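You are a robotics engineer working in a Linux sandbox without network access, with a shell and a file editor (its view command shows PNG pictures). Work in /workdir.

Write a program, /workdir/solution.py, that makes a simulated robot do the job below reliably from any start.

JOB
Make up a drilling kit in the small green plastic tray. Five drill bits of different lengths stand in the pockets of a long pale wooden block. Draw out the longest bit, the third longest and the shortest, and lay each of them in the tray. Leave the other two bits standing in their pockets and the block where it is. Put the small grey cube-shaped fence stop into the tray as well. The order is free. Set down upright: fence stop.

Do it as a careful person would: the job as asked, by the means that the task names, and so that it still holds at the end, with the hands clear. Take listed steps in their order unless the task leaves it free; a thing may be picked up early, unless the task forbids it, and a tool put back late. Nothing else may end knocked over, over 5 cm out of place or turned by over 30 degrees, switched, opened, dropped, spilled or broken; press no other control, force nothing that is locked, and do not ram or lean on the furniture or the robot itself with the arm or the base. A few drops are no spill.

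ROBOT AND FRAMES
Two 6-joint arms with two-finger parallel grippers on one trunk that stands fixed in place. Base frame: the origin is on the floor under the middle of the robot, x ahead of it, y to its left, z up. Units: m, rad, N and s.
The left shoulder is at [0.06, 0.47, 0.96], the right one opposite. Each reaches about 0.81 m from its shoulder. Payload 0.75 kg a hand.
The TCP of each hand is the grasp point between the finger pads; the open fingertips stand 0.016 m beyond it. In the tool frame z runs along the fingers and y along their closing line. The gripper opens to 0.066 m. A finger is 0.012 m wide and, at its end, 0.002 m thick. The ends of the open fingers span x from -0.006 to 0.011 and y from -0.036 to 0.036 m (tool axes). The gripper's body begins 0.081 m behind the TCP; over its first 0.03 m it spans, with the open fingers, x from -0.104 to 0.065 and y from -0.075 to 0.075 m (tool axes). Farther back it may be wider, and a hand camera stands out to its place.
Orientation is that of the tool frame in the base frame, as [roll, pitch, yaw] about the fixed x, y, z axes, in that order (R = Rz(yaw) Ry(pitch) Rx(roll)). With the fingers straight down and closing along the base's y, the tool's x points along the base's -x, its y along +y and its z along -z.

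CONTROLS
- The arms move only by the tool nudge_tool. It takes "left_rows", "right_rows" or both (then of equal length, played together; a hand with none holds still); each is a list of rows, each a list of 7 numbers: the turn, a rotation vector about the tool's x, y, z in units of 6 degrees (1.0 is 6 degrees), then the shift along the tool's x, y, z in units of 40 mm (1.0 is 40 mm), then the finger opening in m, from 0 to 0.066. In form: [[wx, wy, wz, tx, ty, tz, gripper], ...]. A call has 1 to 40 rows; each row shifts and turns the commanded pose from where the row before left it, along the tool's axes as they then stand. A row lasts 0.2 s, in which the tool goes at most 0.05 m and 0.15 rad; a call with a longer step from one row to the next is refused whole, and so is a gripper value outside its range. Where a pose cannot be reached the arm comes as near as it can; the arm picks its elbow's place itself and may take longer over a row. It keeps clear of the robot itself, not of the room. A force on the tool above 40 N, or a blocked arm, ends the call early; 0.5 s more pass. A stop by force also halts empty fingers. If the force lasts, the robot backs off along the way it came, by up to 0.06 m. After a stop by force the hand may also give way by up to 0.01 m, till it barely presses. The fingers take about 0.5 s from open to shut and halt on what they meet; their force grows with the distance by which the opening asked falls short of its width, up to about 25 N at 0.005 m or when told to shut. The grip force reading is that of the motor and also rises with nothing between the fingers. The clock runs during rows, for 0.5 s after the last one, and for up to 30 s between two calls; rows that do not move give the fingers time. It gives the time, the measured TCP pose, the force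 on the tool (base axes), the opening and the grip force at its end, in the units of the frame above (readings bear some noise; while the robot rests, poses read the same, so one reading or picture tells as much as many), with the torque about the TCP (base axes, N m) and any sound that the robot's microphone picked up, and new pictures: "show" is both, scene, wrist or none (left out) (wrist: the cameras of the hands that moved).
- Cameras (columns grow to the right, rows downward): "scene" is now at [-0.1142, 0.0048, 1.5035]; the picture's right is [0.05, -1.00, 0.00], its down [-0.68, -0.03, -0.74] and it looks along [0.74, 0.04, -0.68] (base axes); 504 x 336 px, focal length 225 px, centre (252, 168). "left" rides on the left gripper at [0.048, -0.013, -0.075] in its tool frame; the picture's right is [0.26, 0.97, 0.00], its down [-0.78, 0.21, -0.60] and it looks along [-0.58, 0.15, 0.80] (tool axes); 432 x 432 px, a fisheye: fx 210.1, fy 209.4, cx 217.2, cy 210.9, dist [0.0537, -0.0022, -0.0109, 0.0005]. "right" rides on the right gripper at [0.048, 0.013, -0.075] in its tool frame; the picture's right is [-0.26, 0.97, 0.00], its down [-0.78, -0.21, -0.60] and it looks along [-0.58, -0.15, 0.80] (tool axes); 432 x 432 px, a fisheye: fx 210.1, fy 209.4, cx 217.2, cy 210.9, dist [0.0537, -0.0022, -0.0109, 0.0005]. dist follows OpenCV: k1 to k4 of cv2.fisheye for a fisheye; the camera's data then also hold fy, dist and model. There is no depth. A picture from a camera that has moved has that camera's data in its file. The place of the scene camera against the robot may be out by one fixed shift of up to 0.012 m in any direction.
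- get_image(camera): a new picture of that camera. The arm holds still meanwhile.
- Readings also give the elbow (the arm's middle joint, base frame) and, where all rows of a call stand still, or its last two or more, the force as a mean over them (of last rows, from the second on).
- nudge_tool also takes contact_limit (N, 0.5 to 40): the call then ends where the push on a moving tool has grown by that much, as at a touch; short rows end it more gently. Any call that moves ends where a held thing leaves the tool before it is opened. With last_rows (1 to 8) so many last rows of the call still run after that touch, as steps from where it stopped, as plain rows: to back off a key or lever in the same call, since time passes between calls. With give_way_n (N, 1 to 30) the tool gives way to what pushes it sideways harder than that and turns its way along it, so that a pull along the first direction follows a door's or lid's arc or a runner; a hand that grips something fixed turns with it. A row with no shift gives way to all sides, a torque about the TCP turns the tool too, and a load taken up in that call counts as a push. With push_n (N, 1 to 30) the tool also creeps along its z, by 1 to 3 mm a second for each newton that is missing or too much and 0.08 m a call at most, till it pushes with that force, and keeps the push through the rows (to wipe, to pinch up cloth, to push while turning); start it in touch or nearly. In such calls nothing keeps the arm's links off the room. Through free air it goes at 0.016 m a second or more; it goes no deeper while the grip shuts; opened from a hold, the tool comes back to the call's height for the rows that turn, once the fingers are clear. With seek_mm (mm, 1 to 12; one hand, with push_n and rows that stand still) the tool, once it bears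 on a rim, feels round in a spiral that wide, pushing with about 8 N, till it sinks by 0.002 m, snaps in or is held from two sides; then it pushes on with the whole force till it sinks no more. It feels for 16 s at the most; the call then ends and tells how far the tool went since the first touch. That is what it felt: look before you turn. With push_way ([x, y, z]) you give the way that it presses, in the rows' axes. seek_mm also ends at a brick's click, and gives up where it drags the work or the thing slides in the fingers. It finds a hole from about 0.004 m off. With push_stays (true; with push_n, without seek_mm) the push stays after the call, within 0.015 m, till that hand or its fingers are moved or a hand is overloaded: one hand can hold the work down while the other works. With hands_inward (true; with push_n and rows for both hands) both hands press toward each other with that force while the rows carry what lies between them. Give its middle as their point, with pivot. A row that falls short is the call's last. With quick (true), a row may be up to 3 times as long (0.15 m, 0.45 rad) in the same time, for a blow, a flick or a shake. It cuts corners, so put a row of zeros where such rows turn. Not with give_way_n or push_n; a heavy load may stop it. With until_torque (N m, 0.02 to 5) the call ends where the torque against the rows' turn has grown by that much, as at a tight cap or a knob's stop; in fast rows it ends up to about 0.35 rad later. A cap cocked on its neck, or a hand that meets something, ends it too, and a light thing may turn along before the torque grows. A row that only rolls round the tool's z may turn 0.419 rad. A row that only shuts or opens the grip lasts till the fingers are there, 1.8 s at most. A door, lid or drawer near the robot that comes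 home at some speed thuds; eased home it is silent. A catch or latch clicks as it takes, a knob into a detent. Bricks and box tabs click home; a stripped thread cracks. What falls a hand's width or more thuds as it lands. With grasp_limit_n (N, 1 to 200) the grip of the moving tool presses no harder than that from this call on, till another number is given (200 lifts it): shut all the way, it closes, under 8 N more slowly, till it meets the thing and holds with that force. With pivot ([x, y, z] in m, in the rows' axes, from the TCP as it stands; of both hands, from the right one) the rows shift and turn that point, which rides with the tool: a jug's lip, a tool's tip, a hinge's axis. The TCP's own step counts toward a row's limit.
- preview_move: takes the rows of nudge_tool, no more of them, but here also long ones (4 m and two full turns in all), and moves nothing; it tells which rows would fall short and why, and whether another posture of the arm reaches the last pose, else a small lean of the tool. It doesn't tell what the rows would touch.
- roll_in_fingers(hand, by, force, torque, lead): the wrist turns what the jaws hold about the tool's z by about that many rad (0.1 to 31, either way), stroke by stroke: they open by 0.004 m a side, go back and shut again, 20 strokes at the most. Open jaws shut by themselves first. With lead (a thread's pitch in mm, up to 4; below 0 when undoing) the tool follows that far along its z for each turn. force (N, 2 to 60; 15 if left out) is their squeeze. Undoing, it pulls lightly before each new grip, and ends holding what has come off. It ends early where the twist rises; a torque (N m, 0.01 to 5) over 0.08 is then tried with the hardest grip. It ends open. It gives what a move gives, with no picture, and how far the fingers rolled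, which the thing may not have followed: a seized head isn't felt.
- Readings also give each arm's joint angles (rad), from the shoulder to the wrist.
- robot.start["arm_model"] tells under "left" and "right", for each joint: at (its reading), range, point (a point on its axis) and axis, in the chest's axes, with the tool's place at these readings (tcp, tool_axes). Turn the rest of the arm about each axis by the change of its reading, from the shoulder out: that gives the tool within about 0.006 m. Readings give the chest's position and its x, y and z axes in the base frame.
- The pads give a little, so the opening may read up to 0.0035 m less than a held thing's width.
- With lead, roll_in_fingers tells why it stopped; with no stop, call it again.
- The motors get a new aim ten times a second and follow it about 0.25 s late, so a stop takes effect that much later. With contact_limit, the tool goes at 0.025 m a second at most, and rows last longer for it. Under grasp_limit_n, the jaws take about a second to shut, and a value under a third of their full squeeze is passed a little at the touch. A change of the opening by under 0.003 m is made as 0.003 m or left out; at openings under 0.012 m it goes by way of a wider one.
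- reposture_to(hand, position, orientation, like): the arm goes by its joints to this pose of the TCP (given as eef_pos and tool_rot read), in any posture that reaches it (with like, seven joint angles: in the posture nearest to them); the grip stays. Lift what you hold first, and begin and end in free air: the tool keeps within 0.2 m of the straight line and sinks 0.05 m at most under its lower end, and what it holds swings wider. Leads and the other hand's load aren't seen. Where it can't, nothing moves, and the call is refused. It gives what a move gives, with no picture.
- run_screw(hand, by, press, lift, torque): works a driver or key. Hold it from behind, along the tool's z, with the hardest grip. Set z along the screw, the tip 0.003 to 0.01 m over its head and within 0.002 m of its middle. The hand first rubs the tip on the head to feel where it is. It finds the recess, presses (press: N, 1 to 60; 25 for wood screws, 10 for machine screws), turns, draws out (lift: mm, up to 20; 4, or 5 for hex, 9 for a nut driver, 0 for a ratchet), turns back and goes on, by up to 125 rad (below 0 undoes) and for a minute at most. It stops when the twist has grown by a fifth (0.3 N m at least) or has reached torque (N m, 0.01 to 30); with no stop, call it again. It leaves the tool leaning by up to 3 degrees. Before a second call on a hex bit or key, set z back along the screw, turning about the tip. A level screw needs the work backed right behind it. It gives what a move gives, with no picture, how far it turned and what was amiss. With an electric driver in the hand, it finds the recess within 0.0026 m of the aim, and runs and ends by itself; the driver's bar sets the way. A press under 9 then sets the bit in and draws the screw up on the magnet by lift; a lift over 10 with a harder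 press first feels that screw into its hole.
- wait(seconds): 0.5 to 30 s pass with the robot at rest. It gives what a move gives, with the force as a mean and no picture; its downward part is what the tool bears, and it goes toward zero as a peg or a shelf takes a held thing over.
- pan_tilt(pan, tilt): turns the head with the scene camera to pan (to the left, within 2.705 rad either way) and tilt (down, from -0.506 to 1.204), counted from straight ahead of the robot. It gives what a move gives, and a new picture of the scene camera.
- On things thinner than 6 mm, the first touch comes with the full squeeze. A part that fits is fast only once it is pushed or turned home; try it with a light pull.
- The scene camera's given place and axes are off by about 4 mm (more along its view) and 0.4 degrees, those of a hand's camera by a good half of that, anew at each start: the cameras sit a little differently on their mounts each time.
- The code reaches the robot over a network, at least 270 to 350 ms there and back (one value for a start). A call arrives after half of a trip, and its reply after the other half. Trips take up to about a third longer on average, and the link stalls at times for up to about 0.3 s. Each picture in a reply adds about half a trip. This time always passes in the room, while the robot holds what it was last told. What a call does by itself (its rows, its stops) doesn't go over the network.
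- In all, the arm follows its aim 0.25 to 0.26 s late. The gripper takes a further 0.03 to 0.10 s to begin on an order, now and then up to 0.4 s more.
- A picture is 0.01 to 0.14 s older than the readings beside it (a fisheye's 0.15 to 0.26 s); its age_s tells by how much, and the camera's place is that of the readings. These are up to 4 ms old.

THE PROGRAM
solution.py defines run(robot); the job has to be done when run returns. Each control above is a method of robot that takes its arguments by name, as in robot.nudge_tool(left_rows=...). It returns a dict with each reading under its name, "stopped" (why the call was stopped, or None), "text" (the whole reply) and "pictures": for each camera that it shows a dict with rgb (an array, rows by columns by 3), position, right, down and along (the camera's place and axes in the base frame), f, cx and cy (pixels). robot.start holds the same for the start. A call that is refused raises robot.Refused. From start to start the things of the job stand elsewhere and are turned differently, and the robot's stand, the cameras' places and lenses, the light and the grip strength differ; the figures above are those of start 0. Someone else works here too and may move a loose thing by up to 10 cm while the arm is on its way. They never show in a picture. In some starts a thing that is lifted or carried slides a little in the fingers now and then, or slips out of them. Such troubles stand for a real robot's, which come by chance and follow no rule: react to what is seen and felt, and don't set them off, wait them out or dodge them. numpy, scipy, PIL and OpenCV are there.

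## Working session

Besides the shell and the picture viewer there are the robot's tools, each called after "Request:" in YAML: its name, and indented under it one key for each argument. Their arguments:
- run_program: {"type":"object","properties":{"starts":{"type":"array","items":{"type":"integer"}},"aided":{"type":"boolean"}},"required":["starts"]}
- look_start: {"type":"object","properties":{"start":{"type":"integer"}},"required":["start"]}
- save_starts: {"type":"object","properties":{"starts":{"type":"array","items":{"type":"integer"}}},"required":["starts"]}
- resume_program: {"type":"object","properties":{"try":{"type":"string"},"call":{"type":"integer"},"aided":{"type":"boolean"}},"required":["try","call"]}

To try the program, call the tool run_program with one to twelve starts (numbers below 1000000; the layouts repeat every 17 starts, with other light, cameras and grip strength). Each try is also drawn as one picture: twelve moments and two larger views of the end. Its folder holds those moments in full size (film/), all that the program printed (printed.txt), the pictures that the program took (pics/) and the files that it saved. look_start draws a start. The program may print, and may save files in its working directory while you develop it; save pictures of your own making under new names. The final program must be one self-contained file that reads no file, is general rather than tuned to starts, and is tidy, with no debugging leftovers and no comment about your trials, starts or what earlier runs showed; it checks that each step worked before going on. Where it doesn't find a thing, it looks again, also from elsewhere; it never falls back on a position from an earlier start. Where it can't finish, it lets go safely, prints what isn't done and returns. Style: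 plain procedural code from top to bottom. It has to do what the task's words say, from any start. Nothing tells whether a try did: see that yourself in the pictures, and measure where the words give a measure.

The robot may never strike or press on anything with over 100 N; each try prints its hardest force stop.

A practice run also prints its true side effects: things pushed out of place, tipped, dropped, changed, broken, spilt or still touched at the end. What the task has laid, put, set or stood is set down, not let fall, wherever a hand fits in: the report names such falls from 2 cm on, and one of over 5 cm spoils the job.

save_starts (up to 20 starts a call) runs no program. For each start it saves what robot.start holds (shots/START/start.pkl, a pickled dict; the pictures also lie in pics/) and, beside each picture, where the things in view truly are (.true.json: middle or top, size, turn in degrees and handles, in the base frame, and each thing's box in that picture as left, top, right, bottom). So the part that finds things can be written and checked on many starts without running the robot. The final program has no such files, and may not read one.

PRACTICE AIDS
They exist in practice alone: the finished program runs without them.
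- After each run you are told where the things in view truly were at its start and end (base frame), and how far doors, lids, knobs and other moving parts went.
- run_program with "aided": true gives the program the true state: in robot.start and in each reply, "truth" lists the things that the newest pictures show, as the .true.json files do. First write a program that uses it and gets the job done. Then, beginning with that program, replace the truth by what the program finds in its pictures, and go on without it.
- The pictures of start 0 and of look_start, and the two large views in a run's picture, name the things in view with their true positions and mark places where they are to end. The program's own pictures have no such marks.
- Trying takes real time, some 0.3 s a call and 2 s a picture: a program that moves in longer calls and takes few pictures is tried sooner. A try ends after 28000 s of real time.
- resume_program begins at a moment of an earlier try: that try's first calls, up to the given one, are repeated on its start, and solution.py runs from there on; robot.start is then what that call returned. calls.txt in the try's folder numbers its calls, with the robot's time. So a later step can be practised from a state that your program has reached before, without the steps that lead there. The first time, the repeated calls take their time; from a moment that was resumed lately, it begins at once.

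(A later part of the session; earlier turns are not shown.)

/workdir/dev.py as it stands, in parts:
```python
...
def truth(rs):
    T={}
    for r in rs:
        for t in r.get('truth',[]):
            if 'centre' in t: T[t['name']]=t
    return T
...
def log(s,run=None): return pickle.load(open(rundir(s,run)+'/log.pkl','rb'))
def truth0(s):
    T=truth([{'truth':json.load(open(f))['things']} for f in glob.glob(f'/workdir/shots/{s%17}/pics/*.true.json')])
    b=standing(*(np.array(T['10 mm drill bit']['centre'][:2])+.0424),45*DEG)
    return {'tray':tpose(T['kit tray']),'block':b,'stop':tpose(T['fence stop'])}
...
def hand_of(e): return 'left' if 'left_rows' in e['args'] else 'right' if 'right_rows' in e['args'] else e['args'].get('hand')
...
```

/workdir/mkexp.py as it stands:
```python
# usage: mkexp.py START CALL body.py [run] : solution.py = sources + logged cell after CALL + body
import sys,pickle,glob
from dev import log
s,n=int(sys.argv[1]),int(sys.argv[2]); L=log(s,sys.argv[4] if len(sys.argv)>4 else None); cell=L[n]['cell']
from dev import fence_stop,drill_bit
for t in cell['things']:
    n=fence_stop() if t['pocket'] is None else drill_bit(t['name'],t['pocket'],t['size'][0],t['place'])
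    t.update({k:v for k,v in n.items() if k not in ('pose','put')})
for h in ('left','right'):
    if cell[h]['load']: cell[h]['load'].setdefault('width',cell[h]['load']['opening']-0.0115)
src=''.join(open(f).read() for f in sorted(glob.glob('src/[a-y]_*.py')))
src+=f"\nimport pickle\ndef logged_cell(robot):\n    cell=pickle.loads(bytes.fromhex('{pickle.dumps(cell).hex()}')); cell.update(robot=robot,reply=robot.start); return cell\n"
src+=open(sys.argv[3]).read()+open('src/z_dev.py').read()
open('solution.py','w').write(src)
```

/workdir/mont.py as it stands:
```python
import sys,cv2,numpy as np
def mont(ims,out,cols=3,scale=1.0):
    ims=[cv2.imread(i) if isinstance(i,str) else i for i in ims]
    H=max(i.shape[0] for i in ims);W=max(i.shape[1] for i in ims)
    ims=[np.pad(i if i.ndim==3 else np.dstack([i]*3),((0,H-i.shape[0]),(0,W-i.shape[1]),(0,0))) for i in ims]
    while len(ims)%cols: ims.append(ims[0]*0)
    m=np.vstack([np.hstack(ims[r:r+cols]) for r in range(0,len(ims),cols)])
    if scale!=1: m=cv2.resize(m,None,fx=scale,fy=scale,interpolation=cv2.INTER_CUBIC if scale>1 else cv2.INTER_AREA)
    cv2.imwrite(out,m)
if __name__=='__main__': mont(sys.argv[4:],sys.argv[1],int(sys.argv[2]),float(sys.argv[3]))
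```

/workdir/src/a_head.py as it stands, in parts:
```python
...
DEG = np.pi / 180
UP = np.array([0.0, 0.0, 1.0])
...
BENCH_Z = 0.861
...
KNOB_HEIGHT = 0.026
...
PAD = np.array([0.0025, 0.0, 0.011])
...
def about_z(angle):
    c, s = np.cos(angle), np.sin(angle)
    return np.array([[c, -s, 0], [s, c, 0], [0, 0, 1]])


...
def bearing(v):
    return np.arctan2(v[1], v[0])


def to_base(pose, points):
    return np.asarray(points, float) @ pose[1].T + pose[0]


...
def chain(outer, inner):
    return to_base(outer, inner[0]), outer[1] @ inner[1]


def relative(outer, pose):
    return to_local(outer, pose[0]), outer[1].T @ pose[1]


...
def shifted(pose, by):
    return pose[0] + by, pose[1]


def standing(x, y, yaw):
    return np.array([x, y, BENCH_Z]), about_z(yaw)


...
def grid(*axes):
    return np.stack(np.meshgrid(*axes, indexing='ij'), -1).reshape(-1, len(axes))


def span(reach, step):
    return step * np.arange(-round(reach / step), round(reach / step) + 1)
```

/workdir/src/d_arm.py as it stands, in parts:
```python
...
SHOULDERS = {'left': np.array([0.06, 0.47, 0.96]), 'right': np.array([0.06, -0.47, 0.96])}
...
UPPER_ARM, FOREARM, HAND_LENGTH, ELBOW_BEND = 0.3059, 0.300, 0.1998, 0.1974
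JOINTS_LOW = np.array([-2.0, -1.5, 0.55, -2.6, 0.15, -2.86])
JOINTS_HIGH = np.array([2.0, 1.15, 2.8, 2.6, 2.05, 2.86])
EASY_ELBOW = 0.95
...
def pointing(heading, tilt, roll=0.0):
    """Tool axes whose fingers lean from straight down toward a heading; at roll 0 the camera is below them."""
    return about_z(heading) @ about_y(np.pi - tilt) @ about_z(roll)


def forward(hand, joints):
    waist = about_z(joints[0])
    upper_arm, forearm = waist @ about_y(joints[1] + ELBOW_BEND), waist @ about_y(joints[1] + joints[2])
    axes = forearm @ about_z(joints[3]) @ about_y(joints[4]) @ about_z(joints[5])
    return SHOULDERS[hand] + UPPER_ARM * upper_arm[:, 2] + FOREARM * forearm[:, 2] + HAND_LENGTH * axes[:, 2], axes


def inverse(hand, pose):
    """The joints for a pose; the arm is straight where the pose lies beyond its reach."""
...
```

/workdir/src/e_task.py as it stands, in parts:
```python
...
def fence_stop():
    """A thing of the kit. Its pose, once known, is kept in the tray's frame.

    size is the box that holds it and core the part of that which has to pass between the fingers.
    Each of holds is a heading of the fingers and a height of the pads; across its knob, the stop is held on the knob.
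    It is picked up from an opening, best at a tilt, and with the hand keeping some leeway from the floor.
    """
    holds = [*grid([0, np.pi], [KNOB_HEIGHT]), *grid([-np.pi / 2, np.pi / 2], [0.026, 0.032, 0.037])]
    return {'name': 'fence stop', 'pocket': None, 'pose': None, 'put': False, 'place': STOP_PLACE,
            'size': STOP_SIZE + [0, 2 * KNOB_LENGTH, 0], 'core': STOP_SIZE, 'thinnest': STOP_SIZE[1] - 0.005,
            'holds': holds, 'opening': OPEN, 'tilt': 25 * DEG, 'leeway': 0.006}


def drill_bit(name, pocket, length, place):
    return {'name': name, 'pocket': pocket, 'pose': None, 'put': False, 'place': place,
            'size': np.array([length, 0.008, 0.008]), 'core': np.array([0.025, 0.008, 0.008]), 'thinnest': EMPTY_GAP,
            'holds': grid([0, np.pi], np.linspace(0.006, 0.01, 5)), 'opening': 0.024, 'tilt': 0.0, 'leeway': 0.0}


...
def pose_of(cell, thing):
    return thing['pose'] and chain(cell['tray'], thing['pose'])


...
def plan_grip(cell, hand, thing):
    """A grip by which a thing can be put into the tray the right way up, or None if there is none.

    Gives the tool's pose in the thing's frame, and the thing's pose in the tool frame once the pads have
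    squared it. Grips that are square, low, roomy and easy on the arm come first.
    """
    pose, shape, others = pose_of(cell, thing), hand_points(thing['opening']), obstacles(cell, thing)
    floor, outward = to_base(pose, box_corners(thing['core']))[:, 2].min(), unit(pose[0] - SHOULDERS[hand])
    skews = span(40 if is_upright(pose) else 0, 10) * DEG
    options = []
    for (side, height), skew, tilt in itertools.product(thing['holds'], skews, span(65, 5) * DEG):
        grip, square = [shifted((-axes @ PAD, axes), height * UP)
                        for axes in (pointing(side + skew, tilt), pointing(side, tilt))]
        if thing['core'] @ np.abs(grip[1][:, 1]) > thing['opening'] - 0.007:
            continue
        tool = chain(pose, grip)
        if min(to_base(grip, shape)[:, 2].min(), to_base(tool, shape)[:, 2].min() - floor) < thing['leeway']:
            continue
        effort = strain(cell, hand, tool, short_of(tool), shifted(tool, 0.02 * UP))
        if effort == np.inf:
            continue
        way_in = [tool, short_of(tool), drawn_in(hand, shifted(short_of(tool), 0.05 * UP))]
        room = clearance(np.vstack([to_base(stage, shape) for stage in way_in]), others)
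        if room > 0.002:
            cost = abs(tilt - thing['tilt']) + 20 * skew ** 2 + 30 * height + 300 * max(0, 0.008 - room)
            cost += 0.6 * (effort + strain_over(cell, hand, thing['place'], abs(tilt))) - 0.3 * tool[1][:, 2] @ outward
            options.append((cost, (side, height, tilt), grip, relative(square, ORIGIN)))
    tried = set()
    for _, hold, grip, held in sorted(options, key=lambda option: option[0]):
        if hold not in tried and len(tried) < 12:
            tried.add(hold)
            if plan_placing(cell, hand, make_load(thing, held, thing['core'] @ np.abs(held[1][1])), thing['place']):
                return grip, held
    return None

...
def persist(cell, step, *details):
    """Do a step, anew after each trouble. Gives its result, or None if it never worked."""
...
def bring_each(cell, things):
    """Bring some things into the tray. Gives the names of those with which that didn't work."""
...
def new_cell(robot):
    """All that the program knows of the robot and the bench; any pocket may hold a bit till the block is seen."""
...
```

Request:
run_program:
  starts: [1015,1016,1017,1018,1019,1020,1021,1022,1023,1024,1025,1026]

```text
start 1015: the program ran to its end; ended at 402 s after 188 calls; force stops 0; side effects: none; picture: runs/038_start1015/film.png
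truly, at the start (base frame, m): 10 mm drill bit middle [0.467, 0.014, 0.924], turned -135.0 degrees; kit tray top [0.389, -0.134, 0.866], turned -45.0 degrees; 6 mm drill bit middle [0.509, 0.057, 0.912], turned -135.0 degrees; 4 mm drill bit middle [0.552, 0.099, 0.906], turned -135.0 degrees; fence stop middle [0.67, -0.139, 0.884], turned 126.0 degrees; kit tray middle [0.389, -0.134, 0.877], turned -45.0 degrees; 8 mm drill bit middle [0.488, 0.035, 0.918], turned -135.0 degrees; drill bit block middle [0.509, 0.057, 0.872], turned -135.0 degrees; 5 mm drill bit middle [0.53, 0.078, 0.909], turned -135.0 degrees
truly, at the end (base frame, m): 10 mm drill bit middle [0.408, -0.1, 0.87], turned 51.0 degrees; kit tray top [0.389, -0.134, 0.866], turned -45.0 degrees; 6 mm drill bit middle [0.382, -0.11, 0.869], turned 55.0 degrees; 4 mm drill bit middle [0.349, -0.127, 0.868], turned 46.0 degrees; fence stop middle [0.414, -0.179, 0.887], turned -129.0 degrees
Trouble: the fence stop is no longer where it was.
The kit is made up.

start 1016: the program ran to its end; ended at 380 s after 174 calls; force stops 0; side effects: none; picture: runs/038_start1016/film.png
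truly, at the start (base frame, m): 10 mm drill bit middle [0.608, 0.085, 0.924], turned -135.0 degrees; kit tray top [0.53, -0.064, 0.866], turned -45.0 degrees; 6 mm drill bit middle [0.651, 0.127, 0.912], turned -135.0 degrees; 4 mm drill bit middle [0.693, 0.17, 0.906], turned -135.0 degrees; fence stop middle [0.66, -0.146, 0.884], turned 147.0 degrees; kit tray middle [0.53, -0.063, 0.877], turned -45.0 degrees; 8 mm drill bit middle [0.629, 0.106, 0.918], turned -135.0 degrees; drill bit block middle [0.651, 0.127, 0.872], turned -135.0 degrees; 5 mm drill bit middle [0.672, 0.149, 0.909], turned -135.0 degrees
truly, at the end (base frame, m): 10 mm drill bit middle [0.541, -0.036, 0.87], turned 55.0 degrees; kit tray top [0.53, -0.064, 0.866], turned -45.0 degrees; 6 mm drill bit middle [0.507, -0.044, 0.869], turned 54.0 degrees; 4 mm drill bit middle [0.485, -0.055, 0.868], turned 56.0 degrees; fence stop middle [0.553, -0.113, 0.887], turned 121.0 degrees
The kit is made up.

start 1017: the program ran to its end; ended at 391 s after 180 calls; force stops 0; side effects: none; picture: runs/038_start1017/film.png
truly, at the start (base frame, m): 10 mm drill bit middle [0.573, 0.05, 0.924], turned -135.0 degrees; kit tray top [0.495, -0.099, 0.866], turned -45.0 degrees; 6 mm drill bit middle [0.615, 0.092, 0.912], turned -135.0 degrees; 4 mm drill bit middle [0.658, 0.134, 0.906], turned -135.0 degrees; fence stop middle [0.614, -0.201, 0.884], turned -55.0 degrees; kit tray middle [0.495, -0.099, 0.877], turned -45.0 degrees; 8 mm drill bit middle [0.594, 0.071, 0.918], turned -135.0 degrees; drill bit block middle [0.615, 0.092, 0.872], turned -135.0 degrees; 5 mm drill bit middle [0.636, 0.113, 0.909], turned -135.0 degrees
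truly, at the end (base frame, m): 10 mm drill bit middle [0.511, -0.066, 0.87], turned 51.0 degrees; kit tray top [0.495, -0.099, 0.866], turned -45.0 degrees; 6 mm drill bit middle [0.479, -0.072, 0.869], turned 50.0 degrees; 4 mm drill bit middle [0.451, -0.089, 0.868], turned 45.0 degrees; fence stop middle [0.515, -0.149, 0.887], turned -67.0 degrees
The kit is made up.

start 1018: the program ran to its end; ended at 385 s after 180 calls; force stops 0; side effects: none; picture: runs/038_start1018/film.png
truly, at the start (base frame, m): 10 mm drill bit middle [0.502, 0.12, 0.924], turned -135.0 degrees; kit tray top [0.424, -0.028, 0.866], turned -45.0 degrees; 6 mm drill bit middle [0.544, 0.163, 0.912], turned -135.0 degrees; 4 mm drill bit middle [0.587, 0.205, 0.906], turned -135.0 degrees; fence stop middle [0.575, -0.131, 0.884], turned 154.0 degrees; 8 mm drill bit middle [0.523, 0.142, 0.918], turned -135.0 degrees; kit tray middle [0.424, -0.028, 0.877], turned -45.0 degrees; 5 mm drill bit middle [0.566, 0.184, 0.909], turned -135.0 degrees; drill bit block middle [0.544, 0.163, 0.872], turned -135.0 degrees
truly, at the end (base frame, m): 10 mm drill bit middle [0.44, 0.004, 0.87], turned 49.0 degrees; kit tray top [0.424, -0.028, 0.866], turned -45.0 degrees; 6 mm drill bit middle [0.416, -0.01, 0.869], turned 54.0 degrees; 4 mm drill bit middle [0.378, -0.024, 0.868], turned 45.0 degrees; fence stop middle [0.443, -0.076, 0.887], turned 131.0 degrees
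The kit is made up.

start 1019: the program ran to its end; ended at 413 s after 191 calls; force stops 0; side effects: none; picture: runs/038_start1019/film.png
truly, at the start (base frame, m): 10 mm drill bit middle [0.573, 0.05, 0.924], turned -135.0 degrees; kit tray top [0.495, -0.099, 0.866], turned -45.0 degrees; 6 mm drill bit middle [0.615, 0.092, 0.912], turned -135.0 degrees; 4 mm drill bit middle [0.658, 0.134, 0.906], turned -135.0 degrees; fence stop middle [0.635, -0.158, 0.884], turned -47.0 degrees; kit tray middle [0.495, -0.099, 0.877], turned -45.0 degrees; 8 mm drill bit middle [0.594, 0.071, 0.918], turned -135.0 degrees; drill bit block middle [0.615, 0.092, 0.872], turned -135.0 degrees; 5 mm drill bit middle [0.636, 0.113, 0.909], turned -135.0 degrees
truly, at the end (base frame, m): 10 mm drill bit middle [0.511, -0.065, 0.87], turned 50.0 degrees; kit tray top [0.494, -0.098, 0.866], turned -45.0 degrees; 6 mm drill bit middle [0.477, -0.075, 0.869], turned 46.0 degrees; 4 mm drill bit middle [0.453, -0.087, 0.868], turned 46.0 degrees; fence stop middle [0.514, -0.145, 0.887], turned -60.0 degrees
Trouble: the fence stop has slipped out of the fingers.
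The kit is made up.

start 1020: the program ran to its end; ended at 400 s after 184 calls; force stops 0; side effects: none; picture: runs/038_start1020/film.png
truly, at the start (base frame, m): 10 mm drill bit middle [0.502, 0.05, 0.924], turned -135.0 degrees; kit tray top [0.424, -0.099, 0.866], turned -45.0 degrees; 6 mm drill bit middle [0.544, 0.092, 0.912], turned -135.0 degrees; 4 mm drill bit middle [0.587, 0.134, 0.906], turned -135.0 degrees; fence stop middle [0.711, -0.198, 0.884], turned 57.0 degrees; 8 mm drill bit middle [0.523, 0.071, 0.918], turned -135.0 degrees; 5 mm drill bit middle [0.566, 0.113, 0.909], turned -135.0 degrees; drill bit block middle [0.544, 0.092, 0.872], turned -135.0 degrees; kit tray middle [0.424, -0.099, 0.877], turned -45.0 degrees
truly, at the end (base frame, m): 10 mm drill bit middle [0.439, -0.067, 0.87], turned 50.0 degrees; kit tray top [0.424, -0.099, 0.866], turned -45.0 degrees; 6 mm drill bit middle [0.404, -0.081, 0.869], turned 46.0 degrees; 4 mm drill bit middle [0.38, -0.095, 0.868], turned 45.0 degrees; fence stop middle [0.8, -0.214, 0.884], turned 53.0 degrees
Trouble: the fence stop is no longer where it was.
Trouble: the fence stop cannot be gripped where it is.
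Trouble: the fence stop cannot be gripped where it is.
Trouble: the fence stop cannot be gripped where it is.
Trouble: the fence stop cannot be gripped where it is.
Trouble: the fence stop cannot be gripped where it is.
Not done: the fence stop is not known to rest in the tray as it should.

start 1021: the program ran to its end; ended at 348 s after 155 calls; force stops 0; side effects: none; picture: runs/038_start1021/film.png
truly, at the start (base frame, m): 10 mm drill bit middle [0.502, 0.05, 0.924], turned -135.0 degrees; kit tray top [0.424, -0.099, 0.866], turned -45.0 degrees; 6 mm drill bit middle [0.544, 0.092, 0.912], turned -135.0 degrees; 4 mm drill bit middle [0.587, 0.134, 0.906], turned -135.0 degrees; fence stop middle [0.555, -0.269, 0.884], turned 45.0 degrees; kit tray middle [0.424, -0.099, 0.877], turned -45.0 degrees; 8 mm drill bit middle [0.523, 0.071, 0.918], turned -135.0 degrees; drill bit block middle [0.544, 0.092, 0.872], turned -135.0 degrees; 5 mm drill bit middle [0.566, 0.113, 0.909], turned -135.0 degrees
truly, at the end (base frame, m): 10 mm drill bit middle [0.439, -0.069, 0.87], turned 49.0 degrees; kit tray top [0.424, -0.099, 0.866], turned -45.0 degrees; 6 mm drill bit middle [0.406, -0.077, 0.869], turned 45.0 degrees; 4 mm drill bit middle [0.383, -0.098, 0.869], turned 40.0 degrees; fence stop middle [0.45, -0.149, 0.888], turned 130.0 degrees
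The kit is made up.

start 1022: the program ran to its end; ended at 376 s after 174 calls; force stops 0; side effects: none; picture: runs/038_start1022/film.png
truly, at the start (base frame, m): 10 mm drill bit middle [0.573, 0.12, 0.924], turned -135.0 degrees; kit tray top [0.495, -0.028, 0.866], turned -45.0 degrees; 6 mm drill bit middle [0.615, 0.163, 0.912], turned -135.0 degrees; 4 mm drill bit middle [0.658, 0.205, 0.906], turned -135.0 degrees; fence stop middle [0.627, -0.211, 0.884], turned -32.0 degrees; kit tray middle [0.495, -0.028, 0.877], turned -45.0 degrees; 8 mm drill bit middle [0.594, 0.141, 0.918], turned -135.0 degrees; drill bit block middle [0.615, 0.163, 0.872], turned -135.0 degrees; 5 mm drill bit middle [0.636, 0.184, 0.909], turned -135.0 degrees
truly, at the end (base frame, m): 10 mm drill bit middle [0.515, 0.002, 0.87], turned 55.0 degrees; kit tray top [0.495, -0.028, 0.866], turned -45.0 degrees; 6 mm drill bit middle [0.49, -0.013, 0.869], turned 65.0 degrees; 4 mm drill bit middle [0.444, -0.032, 0.868], turned 31.0 degrees; fence stop middle [0.511, -0.076, 0.887], turned -61.0 degrees
The kit is made up.

start 1023: the program ran to its end; ended at 362 s after 164 calls; force stops 0; side effects: none; picture: runs/038_start1023/film.png
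truly, at the start (base frame, m): 10 mm drill bit middle [0.502, 0.12, 0.924], turned -135.0 degrees; kit tray top [0.424, -0.028, 0.866], turned -45.0 degrees; 6 mm drill bit middle [0.544, 0.163, 0.912], turned -135.0 degrees; 4 mm drill bit middle [0.587, 0.205, 0.906], turned -135.0 degrees; fence stop middle [0.53, -0.159, 0.884], turned -6.0 degrees; kit tray middle [0.424, -0.028, 0.877], turned -45.0 degrees; 8 mm drill bit middle [0.523, 0.141, 0.918], turned -135.0 degrees; drill bit block middle [0.544, 0.163, 0.872], turned -135.0 degrees; 5 mm drill bit middle [0.566, 0.184, 0.909], turned -135.0 degrees
truly, at the end (base frame, m): 10 mm drill bit middle [0.441, 0.0, 0.87], turned 51.0 degrees; kit tray top [0.424, -0.028, 0.866], turned -45.0 degrees; 6 mm drill bit middle [0.409, -0.003, 0.869], turned 51.0 degrees; 4 mm drill bit middle [0.387, -0.02, 0.868], turned 45.0 degrees; fence stop middle [0.45, -0.078, 0.888], turned 28.0 degrees
The kit is made up.

start 1024: the program ran to its end; ended at 368 s after 180 calls; force stops 0; side effects: none; picture: runs/038_start1024/film.png
truly, at the start (base frame, m): 10 mm drill bit middle [0.573, 0.12, 0.924], turned -135.0 degrees; kit tray top [0.495, -0.028, 0.866], turned -45.0 degrees; 6 mm drill bit middle [0.615, 0.163, 0.912], turned -135.0 degrees; 4 mm drill bit middle [0.658, 0.205, 0.906], turned -135.0 degrees; fence stop middle [0.582, -0.165, 0.884], turned -3.0 degrees; kit tray middle [0.495, -0.028, 0.877], turned -45.0 degrees; 8 mm drill bit middle [0.594, 0.141, 0.918], turned -135.0 degrees; drill bit block middle [0.615, 0.163, 0.872], turned -135.0 degrees; 5 mm drill bit middle [0.636, 0.184, 0.909], turned -135.0 degrees
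truly, at the end (base frame, m): 10 mm drill bit middle [0.514, 0.007, 0.87], turned 55.0 degrees; kit tray top [0.495, -0.028, 0.866], turned -45.0 degrees; 6 mm drill bit middle [0.49, -0.008, 0.869], turned 60.0 degrees; 4 mm drill bit middle [0.45, -0.018, 0.868], turned 55.0 degrees; fence stop middle [0.503, -0.073, 0.887], turned -64.0 degrees
Trouble: the fence stop is no longer where it was.
The kit is made up.

start 1025: the program ran to its end; ended at 384 s after 168 calls; force stops 0; side effects: none; picture: runs/038_start1025/film.png
truly, at the start (base frame, m): 10 mm drill bit middle [0.502, 0.05, 0.924], turned -135.0 degrees; kit tray top [0.424, -0.099, 0.866], turned -45.0 degrees; 6 mm drill bit middle [0.544, 0.092, 0.912], turned -135.0 degrees; 4 mm drill bit middle [0.587, 0.134, 0.906], turned -135.0 degrees; fence stop middle [0.583, -0.305, 0.884], turned -53.0 degrees; kit tray middle [0.424, -0.099, 0.877], turned -45.0 degrees; 8 mm drill bit middle [0.523, 0.071, 0.918], turned -135.0 degrees; drill bit block middle [0.544, 0.092, 0.872], turned -135.0 degrees; 5 mm drill bit middle [0.566, 0.113, 0.909], turned -135.0 degrees
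truly, at the end (base frame, m): 10 mm drill bit middle [0.437, -0.07, 0.87], turned 51.0 degrees; kit tray top [0.424, -0.099, 0.866], turned -45.0 degrees; 6 mm drill bit middle [0.406, -0.077, 0.869], turned 45.0 degrees; 4 mm drill bit middle [0.383, -0.098, 0.869], turned 40.0 degrees; fence stop middle [0.45, -0.145, 0.887], turned -131.0 degrees
The kit is made up.

start 1026: the program ran to its end; ended at 402 s after 184 calls; force stops 0; side effects: none; picture: runs/038_start1026/film.png
truly, at the start (base frame, m): 10 mm drill bit middle [0.467, 0.085, 0.924], turned -135.0 degrees; kit tray top [0.389, -0.064, 0.866], turned -45.0 degrees; fence stop middle [0.535, -0.165, 0.884], turned 139.0 degrees; kit tray middle [0.389, -0.063, 0.877], turned -45.0 degrees; 8 mm drill bit middle [0.488, 0.106, 0.918], turned -135.0 degrees; drill bit block middle [0.509, 0.127, 0.872], turned -135.0 degrees
truly, at the end (base frame, m): 10 mm drill bit middle [0.406, -0.041, 0.87], turned 50.0 degrees; kit tray top [0.389, -0.064, 0.866], turned -45.0 degrees; 6 mm drill bit middle [0.365, -0.041, 0.869], turned 50.0 degrees; 4 mm drill bit middle [0.343, -0.058, 0.868], turned 45.0 degrees; fence stop middle [0.411, -0.108, 0.887], turned -130.0 degrees
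Trouble: the fence stop has slipped out of the fingers.
The kit is made up.
```

View /workdir/runs/038_start1020/film.png

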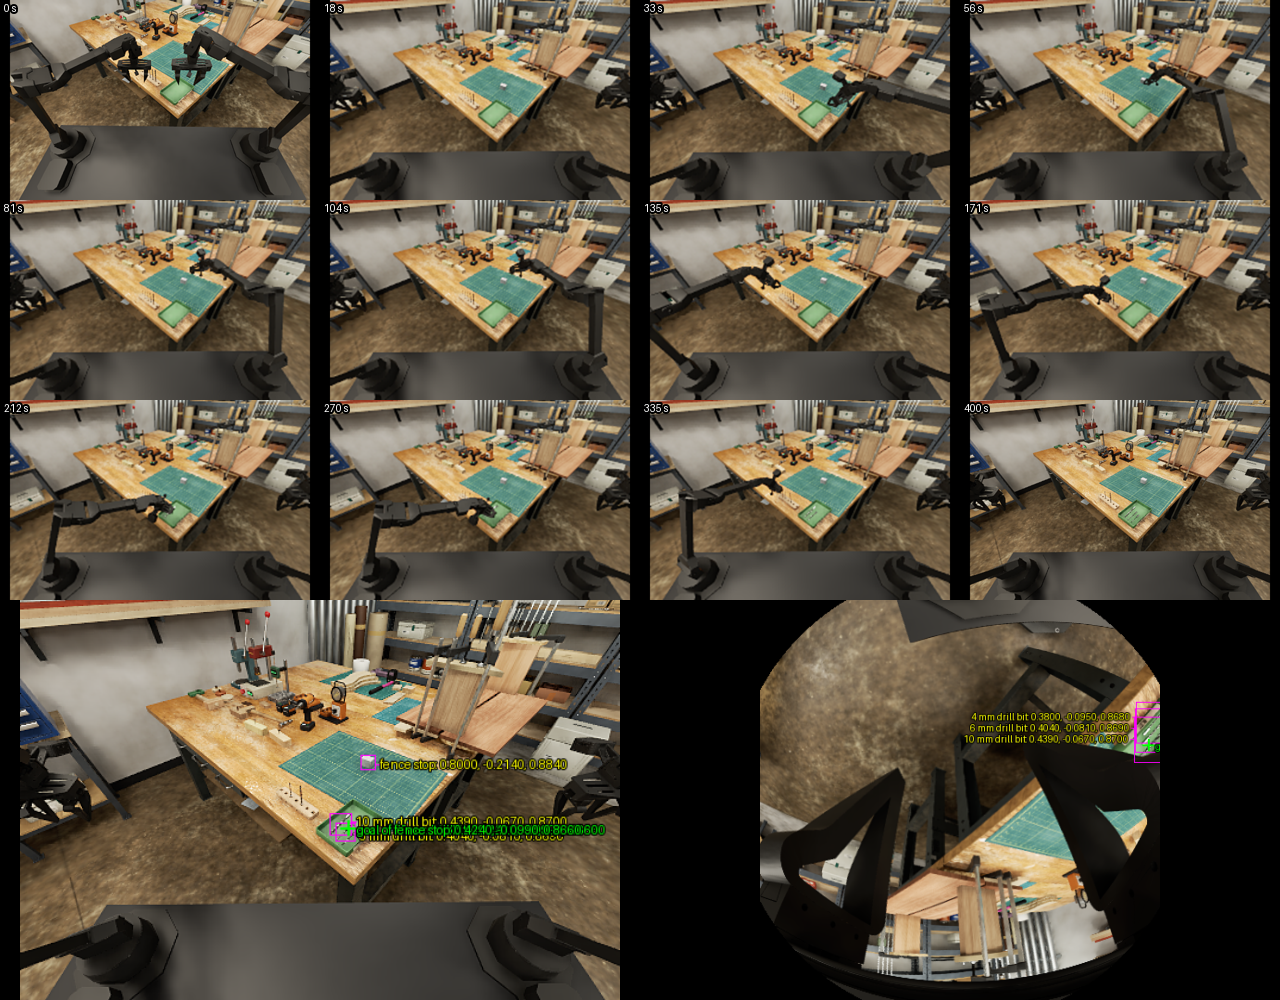

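```bash
cd /workdir && head -c 2500 runs/038_start1020/calls.txt | cut -c1-160; python3 - <<'E'
from dev import *
import pickle
s=pickle.load(open('shots/0/start.pkl','rb'))
for j in s['arm_model']['right']['joints'] if 'joints' in s['arm_model']['right'] else [s['arm_model']['right']]: print(j)
for l in range(17):
    T=truth0(l); p=T['stop'][0]; print(l,p*1000,round(bearing(T['stop'][1][:,0])/DEG),'dist %.3f'%np.linalg.norm((p-SHOULDERS['right'])[:2]),'left %.3f'%np.linalg.norm((p-SHOULDERS['left'])[:2]))
E
```

```text
1 2.5 s reposture_to
2 5.2 s reposture_to
3 6.8 s pan_tilt
4 10.7 s reposture_to
5 12.2 s nudge_tool
6 13.6 s nudge_tool
7 14.7 s nudge_tool
8 17.9 s reposture_to
9 19.3 s pan_tilt
10 21.0 s pan_tilt
11 25.6 s reposture_to
12 27.4 s nudge_tool
13 29.0 s nudge_tool
14 30.1 s nudge_tool
15 32.6 s nudge_tool
16 34.8 s reposture_to
17 37.2 s nudge_tool
18 38.8 s nudge_tool
19 39.9 s nudge_tool
20 44.9 s nudge_tool
21 46.4 s reposture_to
22 49.0 s nudge_tool
23 50.5 s nudge_tool
24 52.0 s nudge_tool
25 53.6 s nudge_tool
26 55.1 s nudge_tool
27 56.2 s nudge_tool
28 60.7 s nudge_tool
29 62.3 s reposture_to
30 64.1 s nudge_tool
31 65.5 s nudge_tool
32 66.6 s nudge_tool
33 70.8 s nudge_tool
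34 72.3 s reposture_to
35 74.8 s nudge_tool
36 76.2 s nudge_tool
37 77.3 s nudge_tool
38 81.5 s nudge_tool
39 82.6 s reposture_to
40 84.7 s nudge_tool
41 86.2 s nudge_tool
42 87.3 s nudge_tool
43 91.7 s nudge_tool
44 92.8 s reposture_to
45 95.5 s nudge_tool
46 97.0 s nudge_tool
47 98.0 s nudge_tool
48 102.9 s nudge_tool
49 104.0 s reposture_to
50 106.7 s nudge_tool
51 108.2 s nudge_tool
52 109.3 s nudge_tool
53 113.7 s nudge_tool
54 114.9 s reposture_to
55 117.6 s nudge_tool
56 119.1 s nudge_tool
57 120.2 s nudge_tool
58 124.6 s nudge_tool
59 127.0 s reposture_to
60 129.3 s reposture_to
61 130.8 s nudge_tool
62 132.3 s nudge_tool
63 133.4 s nudge_tool
64 135.4 s reposture_to
65 137.0 s nudge_tool
66 138.4 s nudge_tool
67 139.5 s nudge_tool
68 141.4 s reposture_to
69 142.9 s nudge_tool
70 144.4 s nudge_tool
71 145.5 s nudge_tool
72 148.0 s reposture_to
73 149.9 s nudge_tool
74 151.4 s nudge_tool
75 152.5 s nudge_tool
76 155.5 s nudge_tool
77 157.1 s reposture_to
78 159.0 s nudge_tool
79 160.6 s nudge_tool
80 161.7 s nudge_tool
81 164.2 s nudge_tool
82 167.2 s nudge_tool
83 168.3 s nudge_tool
84 170.9 s nudge_tool
85 172.4 s nudge_tool
86 173.9 s nudge_tool
87 174.9 s nudge_tool
88 177.3 s nudge_tool
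89 178.8 s nudge_tool
90 180.0 s nudge_tool
91 181.9 s nudge_tool
92 184.8 s nudge_tool
93 186.6 s nudge_tool
94 190.3 s nudge_tool
95 191.8 s nudge_tool
96 201.3 s nudge_tool
97 202.4 s nudge_tool
98 205.7 s nudge_tool
99 207.6 s nudge_tool
100 209.8 s nudge_tool
101 212.3 s nudge_tool
102 215.5 s nudge_tool
103 218.6 s reposture_to
104 220.3 s nudge_tool
105 222.2 s nudge_tool
106 223.3 s nudge_tool
107 226.8 s nudge_tool
108 228.4 s reposture_to
109 229.9 s nudge_tool
110 231.3 s nudge_tool
111 232.4 s nudge_tool
112 234.8 s nudge_tool
113 237.9 s nudge_tool
114 238.9 s nudge_tool
{'at': [1.04283, 0.16005, 0.0, 1.2898, -0.00105, 1.70362, 1.04057], 'range': [[-3.05433, 3.05433], [-1.81514, 1.22173], [0.0, 0.0], [0.03491, 3.10669], [-3.05433, 3.05433], [-1.8326, 2.19911], [-3.05433, 3.05433]], 'point': [[0.06, -0.47, -0.0481], [0.06, -0.47, 0.0], [0.06, -0.47, 0.0], [0.1137, -0.3779, 0.2867], [0.2137, -0.2064, 0.3108], [0.2638, -0.1207, 0.3229], [0.2632, -0.1218, 0.2181]], 'axis': [[0.0, 0.0, 1.0], [-0.8638, 0.5038, 0.0], [0.0, 0.0, 0.0], [-0.8638, 0.5038, 0.0], [0.5001, 0.8575, 0.1207], [-0.8637, 0.5039, -0.001], [-0.0051, -0.0107, -0.9999]], 'slides': [False, False, False, False, False, False, False], 'tcp': [0.2628, -0.1228, 0.1231], 'tool_axes': [[-1.0, -0.0012, 0.0043], [-0.0012, 0.9999, -0.0107], [-0.0043, -0.0107, -0.9999]]}
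0 [ 711. -198.  861.] 57 dist 0.706 left 0.933
1 [ 555. -269.  861.] 45 dist 0.534 left 0.889
2 [ 627. -211.  861.] -32 dist 0.623 left 0.886
3 [ 530. -159.  861.] -6 dist 0.564 left 0.785
4 [ 582. -165.  861.] -3 dist 0.605 left 0.822
5 [ 583. -305.  861.] -52 dist 0.548 left 0.935
6 [ 535. -165.  861.] 139 dist 0.564 left 0.793
7 [ 608. -221.  861.] -29 dist 0.602 left 0.882
8 [ 658. -178.  861.] -105 dist 0.665 left 0.882
9 [ 475. -226.  861.] -97 dist 0.481 left 0.810
10 [ 593. -247.  861.] -11 dist 0.578 left 0.893
11 [ 664. -124.  861.] -25 dist 0.696 left 0.847
12 [ 670. -139.  861.] 126 dist 0.694 left 0.862
13 [ 660. -146.  861.] 147 dist 0.682 left 0.860
14 [ 614. -201.  861.] -55 dist 0.616 left 0.870
15 [ 575. -131.  861.] 154 dist 0.617 left 0.791
16 [ 635. -158.  861.] -47 dist 0.654 left 0.851
```

```bash
cd /workdir && cat > t89.py <<'E'
from dev import *
import re
# how far the stop was moved by someone, over all runs with logs / printed results
for d in sorted(glob.glob('runs/*_start*')):
    if not os.path.exists(d+'/log.pkl'): continue
    if int(d[5:8]) not in (4,8,12,15,16,27,28,31,35,36): continue
    L=pickle.load(open(d+'/log.pkl','rb')); p0=None
    for i,e in enumerate(L):
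        h=hand_of(e)
        rows=h and e['args'].get(h+'_rows')
        if rows and rows[-1][-1]==0 and e['reply'][h+'_finger_gap']>0.025: break
        t=truth([e['reply']]).get('fence stop')
        if t:
            p=np.array(t['centre'])
            if p0 is not None and np.linalg.norm(p-p0)>0.015:
                print(d[5:],int(d.split('start')[1])%17,i+1,(p-p0)[:2]*1000,'m %.0f'%(np.linalg.norm(p-p0)*1000),'dist %.3f -> %.3f'%tuple(np.linalg.norm((q-SHOULDERS['right'])[:2]) for q in (p0,p)))
            p0=p
E
python3 t89.py; cat x_drop.py | head -60
```

```text
def run(robot):
    cell = logged_cell(robot)
    hand = [h for h in SHOULDERS if cell[h]['load']][0]
    thing = cell[hand]['load']['thing']
    cell['reply'] = robot.nudge_tool(**{hand + '_rows': [[0, 0, 0, 0, 0, 0, min(0.066, read_gap(cell, hand) + 0.014)]] * 5})
    cell['reply'] = robot.nudge_tool(**{hand + '_rows': [[0, 0, 0, 0, 0, 0, 0.0]] * 3})
    persist(cell, lambda cell: print(read_gap(cell, hand)) or check_arm(cell, hand))
    print([t['name'] for t in bring_each(cell, [thing])])
    persist(cell, park_both)Traceback (most recent call last):
  File "/workdir/t89.py", line 9, in <module>
    h=hand_of(e)
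  File "/workdir/dev.py", line 31, in hand_of
    def hand_of(e): return 'left' if 'left_rows' in e['args'] else 'right' if 'right_rows' in e['args'] else e['args'].get('hand')
                                                    ~^^^^^^^^
TypeError: tuple indices must be integers or slices, not str
```

```bash
cd /workdir && cat > t90.py <<'E'
from dev import *
import copy
# the farthest that the stop can be gripped, by its turn against the line from the shoulder
L=log(219,'036'); c0=[e['cell'] for e in L if e['cell'] and e['cell']['tray'] and len(e['cell']['standing'])==5][0]
def reach(delta,b=20*DEG):
    c=copy.deepcopy(c0); c['things']=[fence_stop()]; th=c['things'][0]
    for h in SHOULDERS: c[h]['offsets']=np.zeros(6)
    lo,hi,best=0.70,0.84,None
    for _ in range(6):
        d=(lo+hi)/2; p=SHOULDERS['right']+d*about_z(b)[:,0]
        th['pose']=relative(c['tray'],standing(p[0],p[1],b+delta)); pl=plan_grip(c,'right',th)
        if pl: lo,best=d,(pl,pose_of(c,th))
        else: hi=d
    if best is None: return lo,None
    (grip,held),pose=best; tool=chain(pose,grip)
    return round(lo,3),'pad',to_base(grip,PAD)*1000,'tilt',round(np.arccos(-tool[1][2,2])/DEG),'head',round(bearing(grip[1][:,2])/DEG),'elbow',round(inverse('right',tool)[2],2)
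t=time.time()
for delta in range(0,91,10): print(delta,*reach(delta*DEG))
print(time.time()-t)
E
python3 t90.py
```

```text
0 0.774 pad [ 0.  0. 26.] tilt 60 head 0 elbow 0.59
10 0.774 pad [ 0.  0. 26.] tilt 60 head -10 elbow 0.59
20 0.774 pad [ 0.  0. 26.] tilt 60 head -20 elbow 0.59
30 0.774 pad [ 0.  0. 26.] tilt 60 head -30 elbow 0.59
40 0.774 pad [ 0.  0. 26.] tilt 60 head -40 elbow 0.59
50 0.77 pad [ 0.  0. 26.] tilt 60 head -40 elbow 0.61
60 0.781 pad [ 0.  0. 32.] tilt 65 head -70 elbow 0.57
70 0.783 pad [ 0.  0. 32.] tilt 65 head -70 elbow 0.6
80 0.783 pad [ 0.  0. 32.] tilt 65 head -80 elbow 0.6
90 0.783 pad [ 0.  0. 32.] tilt 65 head -90 elbow 0.6
70.7909836769104
```

```bash
cd /workdir && sed -i 's/not in (4,8,12/not in (8,12/' t89.py && python3 t89.py; grep -n "logged_cell" -A14 mkexp.py | head -50; cat bx.sh
```

```text
008_start126 7 20 [87. 17.] m 89 dist 0.602 -> 0.688
012_start140 4 112 [-38. -39.] m 54 dist 0.605 -> 0.552
015_start102 0 20 [ 52. -50.] m 72 dist 0.706 -> 0.737
015_start102 0 21 [ 15. -14.] m 21 dist 0.737 -> 0.748
015_start154 1 20 [-57.   8.] m 58 dist 0.534 -> 0.485
015_start155 2 20 [63. -9.] m 64 dist 0.623 -> 0.678
027_start144 8 30 [19. 60.] m 63 dist 0.665 -> 0.710
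027_start150 14 30 [-25. -54.] m 60 dist 0.616 -> 0.571
027_start152 16 30 [ -4. -18.] m 18 dist 0.654 -> 0.642
027_start152 16 31 [ -7. -34.] m 35 dist 0.642 -> 0.621
028_start177 7 22 [  0. -29.] m 29 dist 0.602 -> 0.591
028_start177 7 23 [  2. -49.] m 49 dist 0.591 -> 0.576
031_start180 10 22 [  6. -25.] m 26 dist 0.578 -> 0.574
031_start180 10 23 [ 11. -41.] m 42 dist 0.574 -> 0.572
031_start284 12 22 [-64. -36.] m 73 dist 0.694 -> 0.621
035_start183 13 22 [-36. -84.] m 91 dist 0.682 -> 0.613
035_start229 8 22 [-18. -17.] m 25 dist 0.665 -> 0.642
035_start229 8 23 [-44. -46.] m 64 dist 0.642 -> 0.583
035_start264 9 22 [ 42. -43.] m 60 dist 0.481 -> 0.499
035_start273 1 23 [-50. -17.] m 53 dist 0.534 -> 0.482
036_start276 4 25 [ 16. -12.] m 20 dist 0.605 -> 0.613
036_start276 4 26 [ 39. -28.] m 48 dist 0.613 -> 0.635
12:src+=f"\nimport pickle\ndef logged_cell(robot):\n    cell=pickle.loads(bytes.fromhex('{pickle.dumps(cell).hex()}')); cell.update(robot=robot,reply=robot.start); return cell\n"
13-src+=open(sys.argv[3]).read()+open('src/z_dev.py').read()
14-open('solution.py','w').write(src)
#!/bin/sh
# experiment build: sources + body + logging
cd /workdir; cat src/[a-y]_*.py "$@" src/z_dev.py > solution.py; python3 -m py_compile solution.py
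```

```bash
cd /workdir && python3 - <<'E'
def sub(path, old, new, count=1):
    s=open(path).read(); assert s.count(old)==count, (path, old, s.count(old)); open(path,'w').write(s.replace(old,new))
p='src/e_task.py'
sub(p,'''    Each of holds is a heading of the fingers and a height of the pads; across its knob, the stop is held on the knob.
    It is picked up from an opening, best at a tilt, and with the hand keeping some leeway from the floor.
    """
    holds = [*grid([0, np.pi], [KNOB_HEIGHT]), *grid([-np.pi / 2, np.pi / 2], [0.026, 0.032, 0.037])]
''','''    Each of holds is a heading of the fingers, a height of the pads and how far short of the middle they stay, for
    more reach; across its knob, the stop is held on the knob.
    It is picked up from an opening, best at a tilt, and with the hand keeping some leeway from the floor.
    """
    lengthwise, crosswise = [0, np.pi], [-np.pi / 2, np.pi / 2]
    holds = [*grid(lengthwise, [KNOB_HEIGHT], [0]), *grid(lengthwise, [KNOB_HEIGHT + 0.003], [0, 0.006]),
             *grid(crosswise, [0.026, 0.032, 0.037], [0]), *grid(crosswise, [0.037], [0.006])]
''')
sub(p,'''            'holds': grid([0, np.pi], np.linspace(0.006, 0.01, 5)), 'opening': 0.024, 'tilt': 0.0, 'leeway': 0.0}''',
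'''            'holds': grid([0, np.pi], np.linspace(0.006, 0.01, 5), [0]), 'opening': 0.024, 'tilt': 0.0, 'leeway': 0.0}''')
sub(p,'''    for (side, height), skew, tilt in itertools.product(thing['holds'], skews, span(65, 5) * DEG):
        grip, square = [shifted((-axes @ PAD, axes), height * UP)
''','''    for (side, height, short), skew, tilt in itertools.product(thing['holds'], skews, span(70, 5) * DEG):
        grip, square = [(about_z(side) @ [-short, 0, height] - axes @ PAD, axes)
''')
sub(p,'''            cost = abs(tilt - thing['tilt']) + 20 * skew ** 2 + 30 * height + 300 * max(0, 0.008 - room)
''','''            cost = abs(tilt - thing['tilt']) + 20 * skew ** 2 + 30 * height + 300 * (short + max(0, 0.008 - room))
''')
sub(p,'''(side, height, tilt), grip''','''(side, height, short, tilt), grip''')
E
python3 t90.py & sed 's/^L=log/JOINTS_LOW[2]=0.42\nL=log/' t90.py > t90b.py; python3 t90b.py > /tmp/b.txt; wait; cat /tmp/b.txt
```

```text
0 0.79 pad [-6.  0. 29.] tilt 65 head 0 elbow 0.59
10 0.79 pad [-6.  0. 29.] tilt 65 head -10 elbow 0.59
20 0.79 pad [-6.  0. 29.] tilt 65 head -20 elbow 0.59
30 0.79 pad [-6.  0. 29.] tilt 65 head -30 elbow 0.58
40 0.787 pad [-6.  0. 29.] tilt 65 head -40 elbow 0.61
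50 0.783 pad [-6.  0. 29.] tilt 65 head -40 elbow 0.6
60 0.79 pad [-0.  6. 37.] tilt 70 head -70 elbow 0.63
70 0.792 pad [-0.  6. 37.] tilt 70 head -80 elbow 0.61
80 0.792 pad [-0.  6. 37.] tilt 70 head -90 elbow 0.61
90 0.792 pad [-0.  6. 37.] tilt 70 head -100 elbow 0.61
95.45108842849731
0 0.79 pad [-6.  0. 29.] tilt 65 head 0 elbow 0.59
10 0.79 pad [-6.  0. 29.] tilt 65 head -10 elbow 0.59
20 0.79 pad [-6.  0. 29.] tilt 65 head -20 elbow 0.59
30 0.79 pad [-6.  0. 29.] tilt 65 head -30 elbow 0.58
40 0.787 pad [-6.  0. 29.] tilt 65 head -40 elbow 0.61
50 0.783 pad [-6.  0. 29.] tilt 65 head -40 elbow 0.6
60 0.79 pad [-0.  6. 37.] tilt 70 head -70 elbow 0.63
70 0.792 pad [-0.  6. 37.] tilt 70 head -80 elbow 0.61
80 0.792 pad [-0.  6. 37.] tilt 70 head -90 elbow 0.61
90 0.792 pad [-0.  6. 37.] tilt 70 head -100 elbow 0.61
101.30996537208557
```

```bash
cd /workdir && head -6 t90b.py; python3 - <<'E'
from dev import *
for e in (0.25,0.35,0.42,0.45,0.5,0.55,0.59,0.63): print(e, round(np.linalg.norm(forward('right',np.array([0,1.1,e,0,0.5,0]))[0]-HAND_LENGTH*forward('right',np.array([0,1.1,e,0,0.5,0]))[1][:,2]-SHOULDERS['right']),4))
for d in (0.76,0.77,0.775,0.78,0.785):
    ax=pointing(0,65*DEG); p=SHOULDERS['right']*[1,1,0]+[d,0,BENCH_Z+.029]-ax@PAD
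    print(d,inverse('right',(p,ax)).round(2).tolist())
E
```

```text
from dev import *
import copy
# the farthest that the stop can be gripped, by its turn against the line from the shoulder
JOINTS_LOW[2]=0.42
L=log(219,'036'); c0=[e['cell'] for e in L if e['cell'] and e['cell']['tray'] and len(e['cell']['standing'])==5][0]
def reach(delta,b=20*DEG):
0.25 0.6057
0.35 0.6041
0.42 0.6022
0.45 0.6011
0.5 0.599
0.55 0.5965
0.59 0.5943
0.63 0.5918
0.76 [0.0, 1.0, 0.89, 0.0, 0.13, 0.0]
0.77 [0.0, 1.05, 0.78, 0.0, 0.18, 0.0]
0.775 [0.0, 1.08, 0.72, 0.0, 0.21, 0.0]
0.78 [0.0, 1.11, 0.65, 0.0, 0.24, 0.0]
0.785 [0.0, 1.15, 0.57, 0.0, 0.28, 0.0]
```

```bash
cd /workdir && sed -i 's/JOINTS_HIGH = np.array(\[2.0, 1.15,/JOINTS_HIGH = np.array([2.0, 1.19,/' src/d_arm.py && sed -i 's/skews, span(70, 5) \* DEG/skews, span(65, 5) * DEG/' src/e_task.py && cat > x_far.py <<'E'

def run(robot):
    cell = new_cell(robot)
    persist(cell, find_block)
    print(bring_each(cell, cell['things']))
    persist(cell, park_both)
E
./bx.sh x_far.py
```

```text
(no output)
```

Request:
resume_program:
  try: "038_start1020"
  call: 33
  aided: true

```text
start 1020: the program ran to its end; ended at 193 s after 53 calls; force stops 0; side effects: none; picture: runs/039_start1020/film.png
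truly, at the start (base frame, m): 10 mm drill bit middle [0.502, 0.05, 0.924], turned -135.0 degrees; kit tray top [0.424, -0.099, 0.866], turned -45.0 degrees; 6 mm drill bit middle [0.544, 0.092, 0.912], turned -135.0 degrees; 4 mm drill bit middle [0.587, 0.134, 0.906], turned -135.0 degrees; fence stop middle [0.711, -0.198, 0.884], turned 57.0 degrees; 8 mm drill bit middle [0.523, 0.071, 0.918], turned -135.0 degrees; 5 mm drill bit middle [0.566, 0.113, 0.909], turned -135.0 degrees; drill bit block middle [0.544, 0.092, 0.872], turned -135.0 degrees; kit tray middle [0.424, -0.099, 0.877], turned -45.0 degrees
truly, at the end (base frame, m): 10 mm drill bit middle [0.502, 0.05, 0.924], turned -135.0 degrees; kit tray top [0.424, -0.099, 0.866], turned -45.0 degrees; 6 mm drill bit middle [0.544, 0.092, 0.912], turned -135.0 degrees; 4 mm drill bit middle [0.587, 0.134, 0.906], turned -135.0 degrees; fence stop middle [0.462, -0.144, 0.888], turned -46.0 degrees
Trouble: the fence stop cannot be gripped where it is.
[]
calls 53 pictures 11
```

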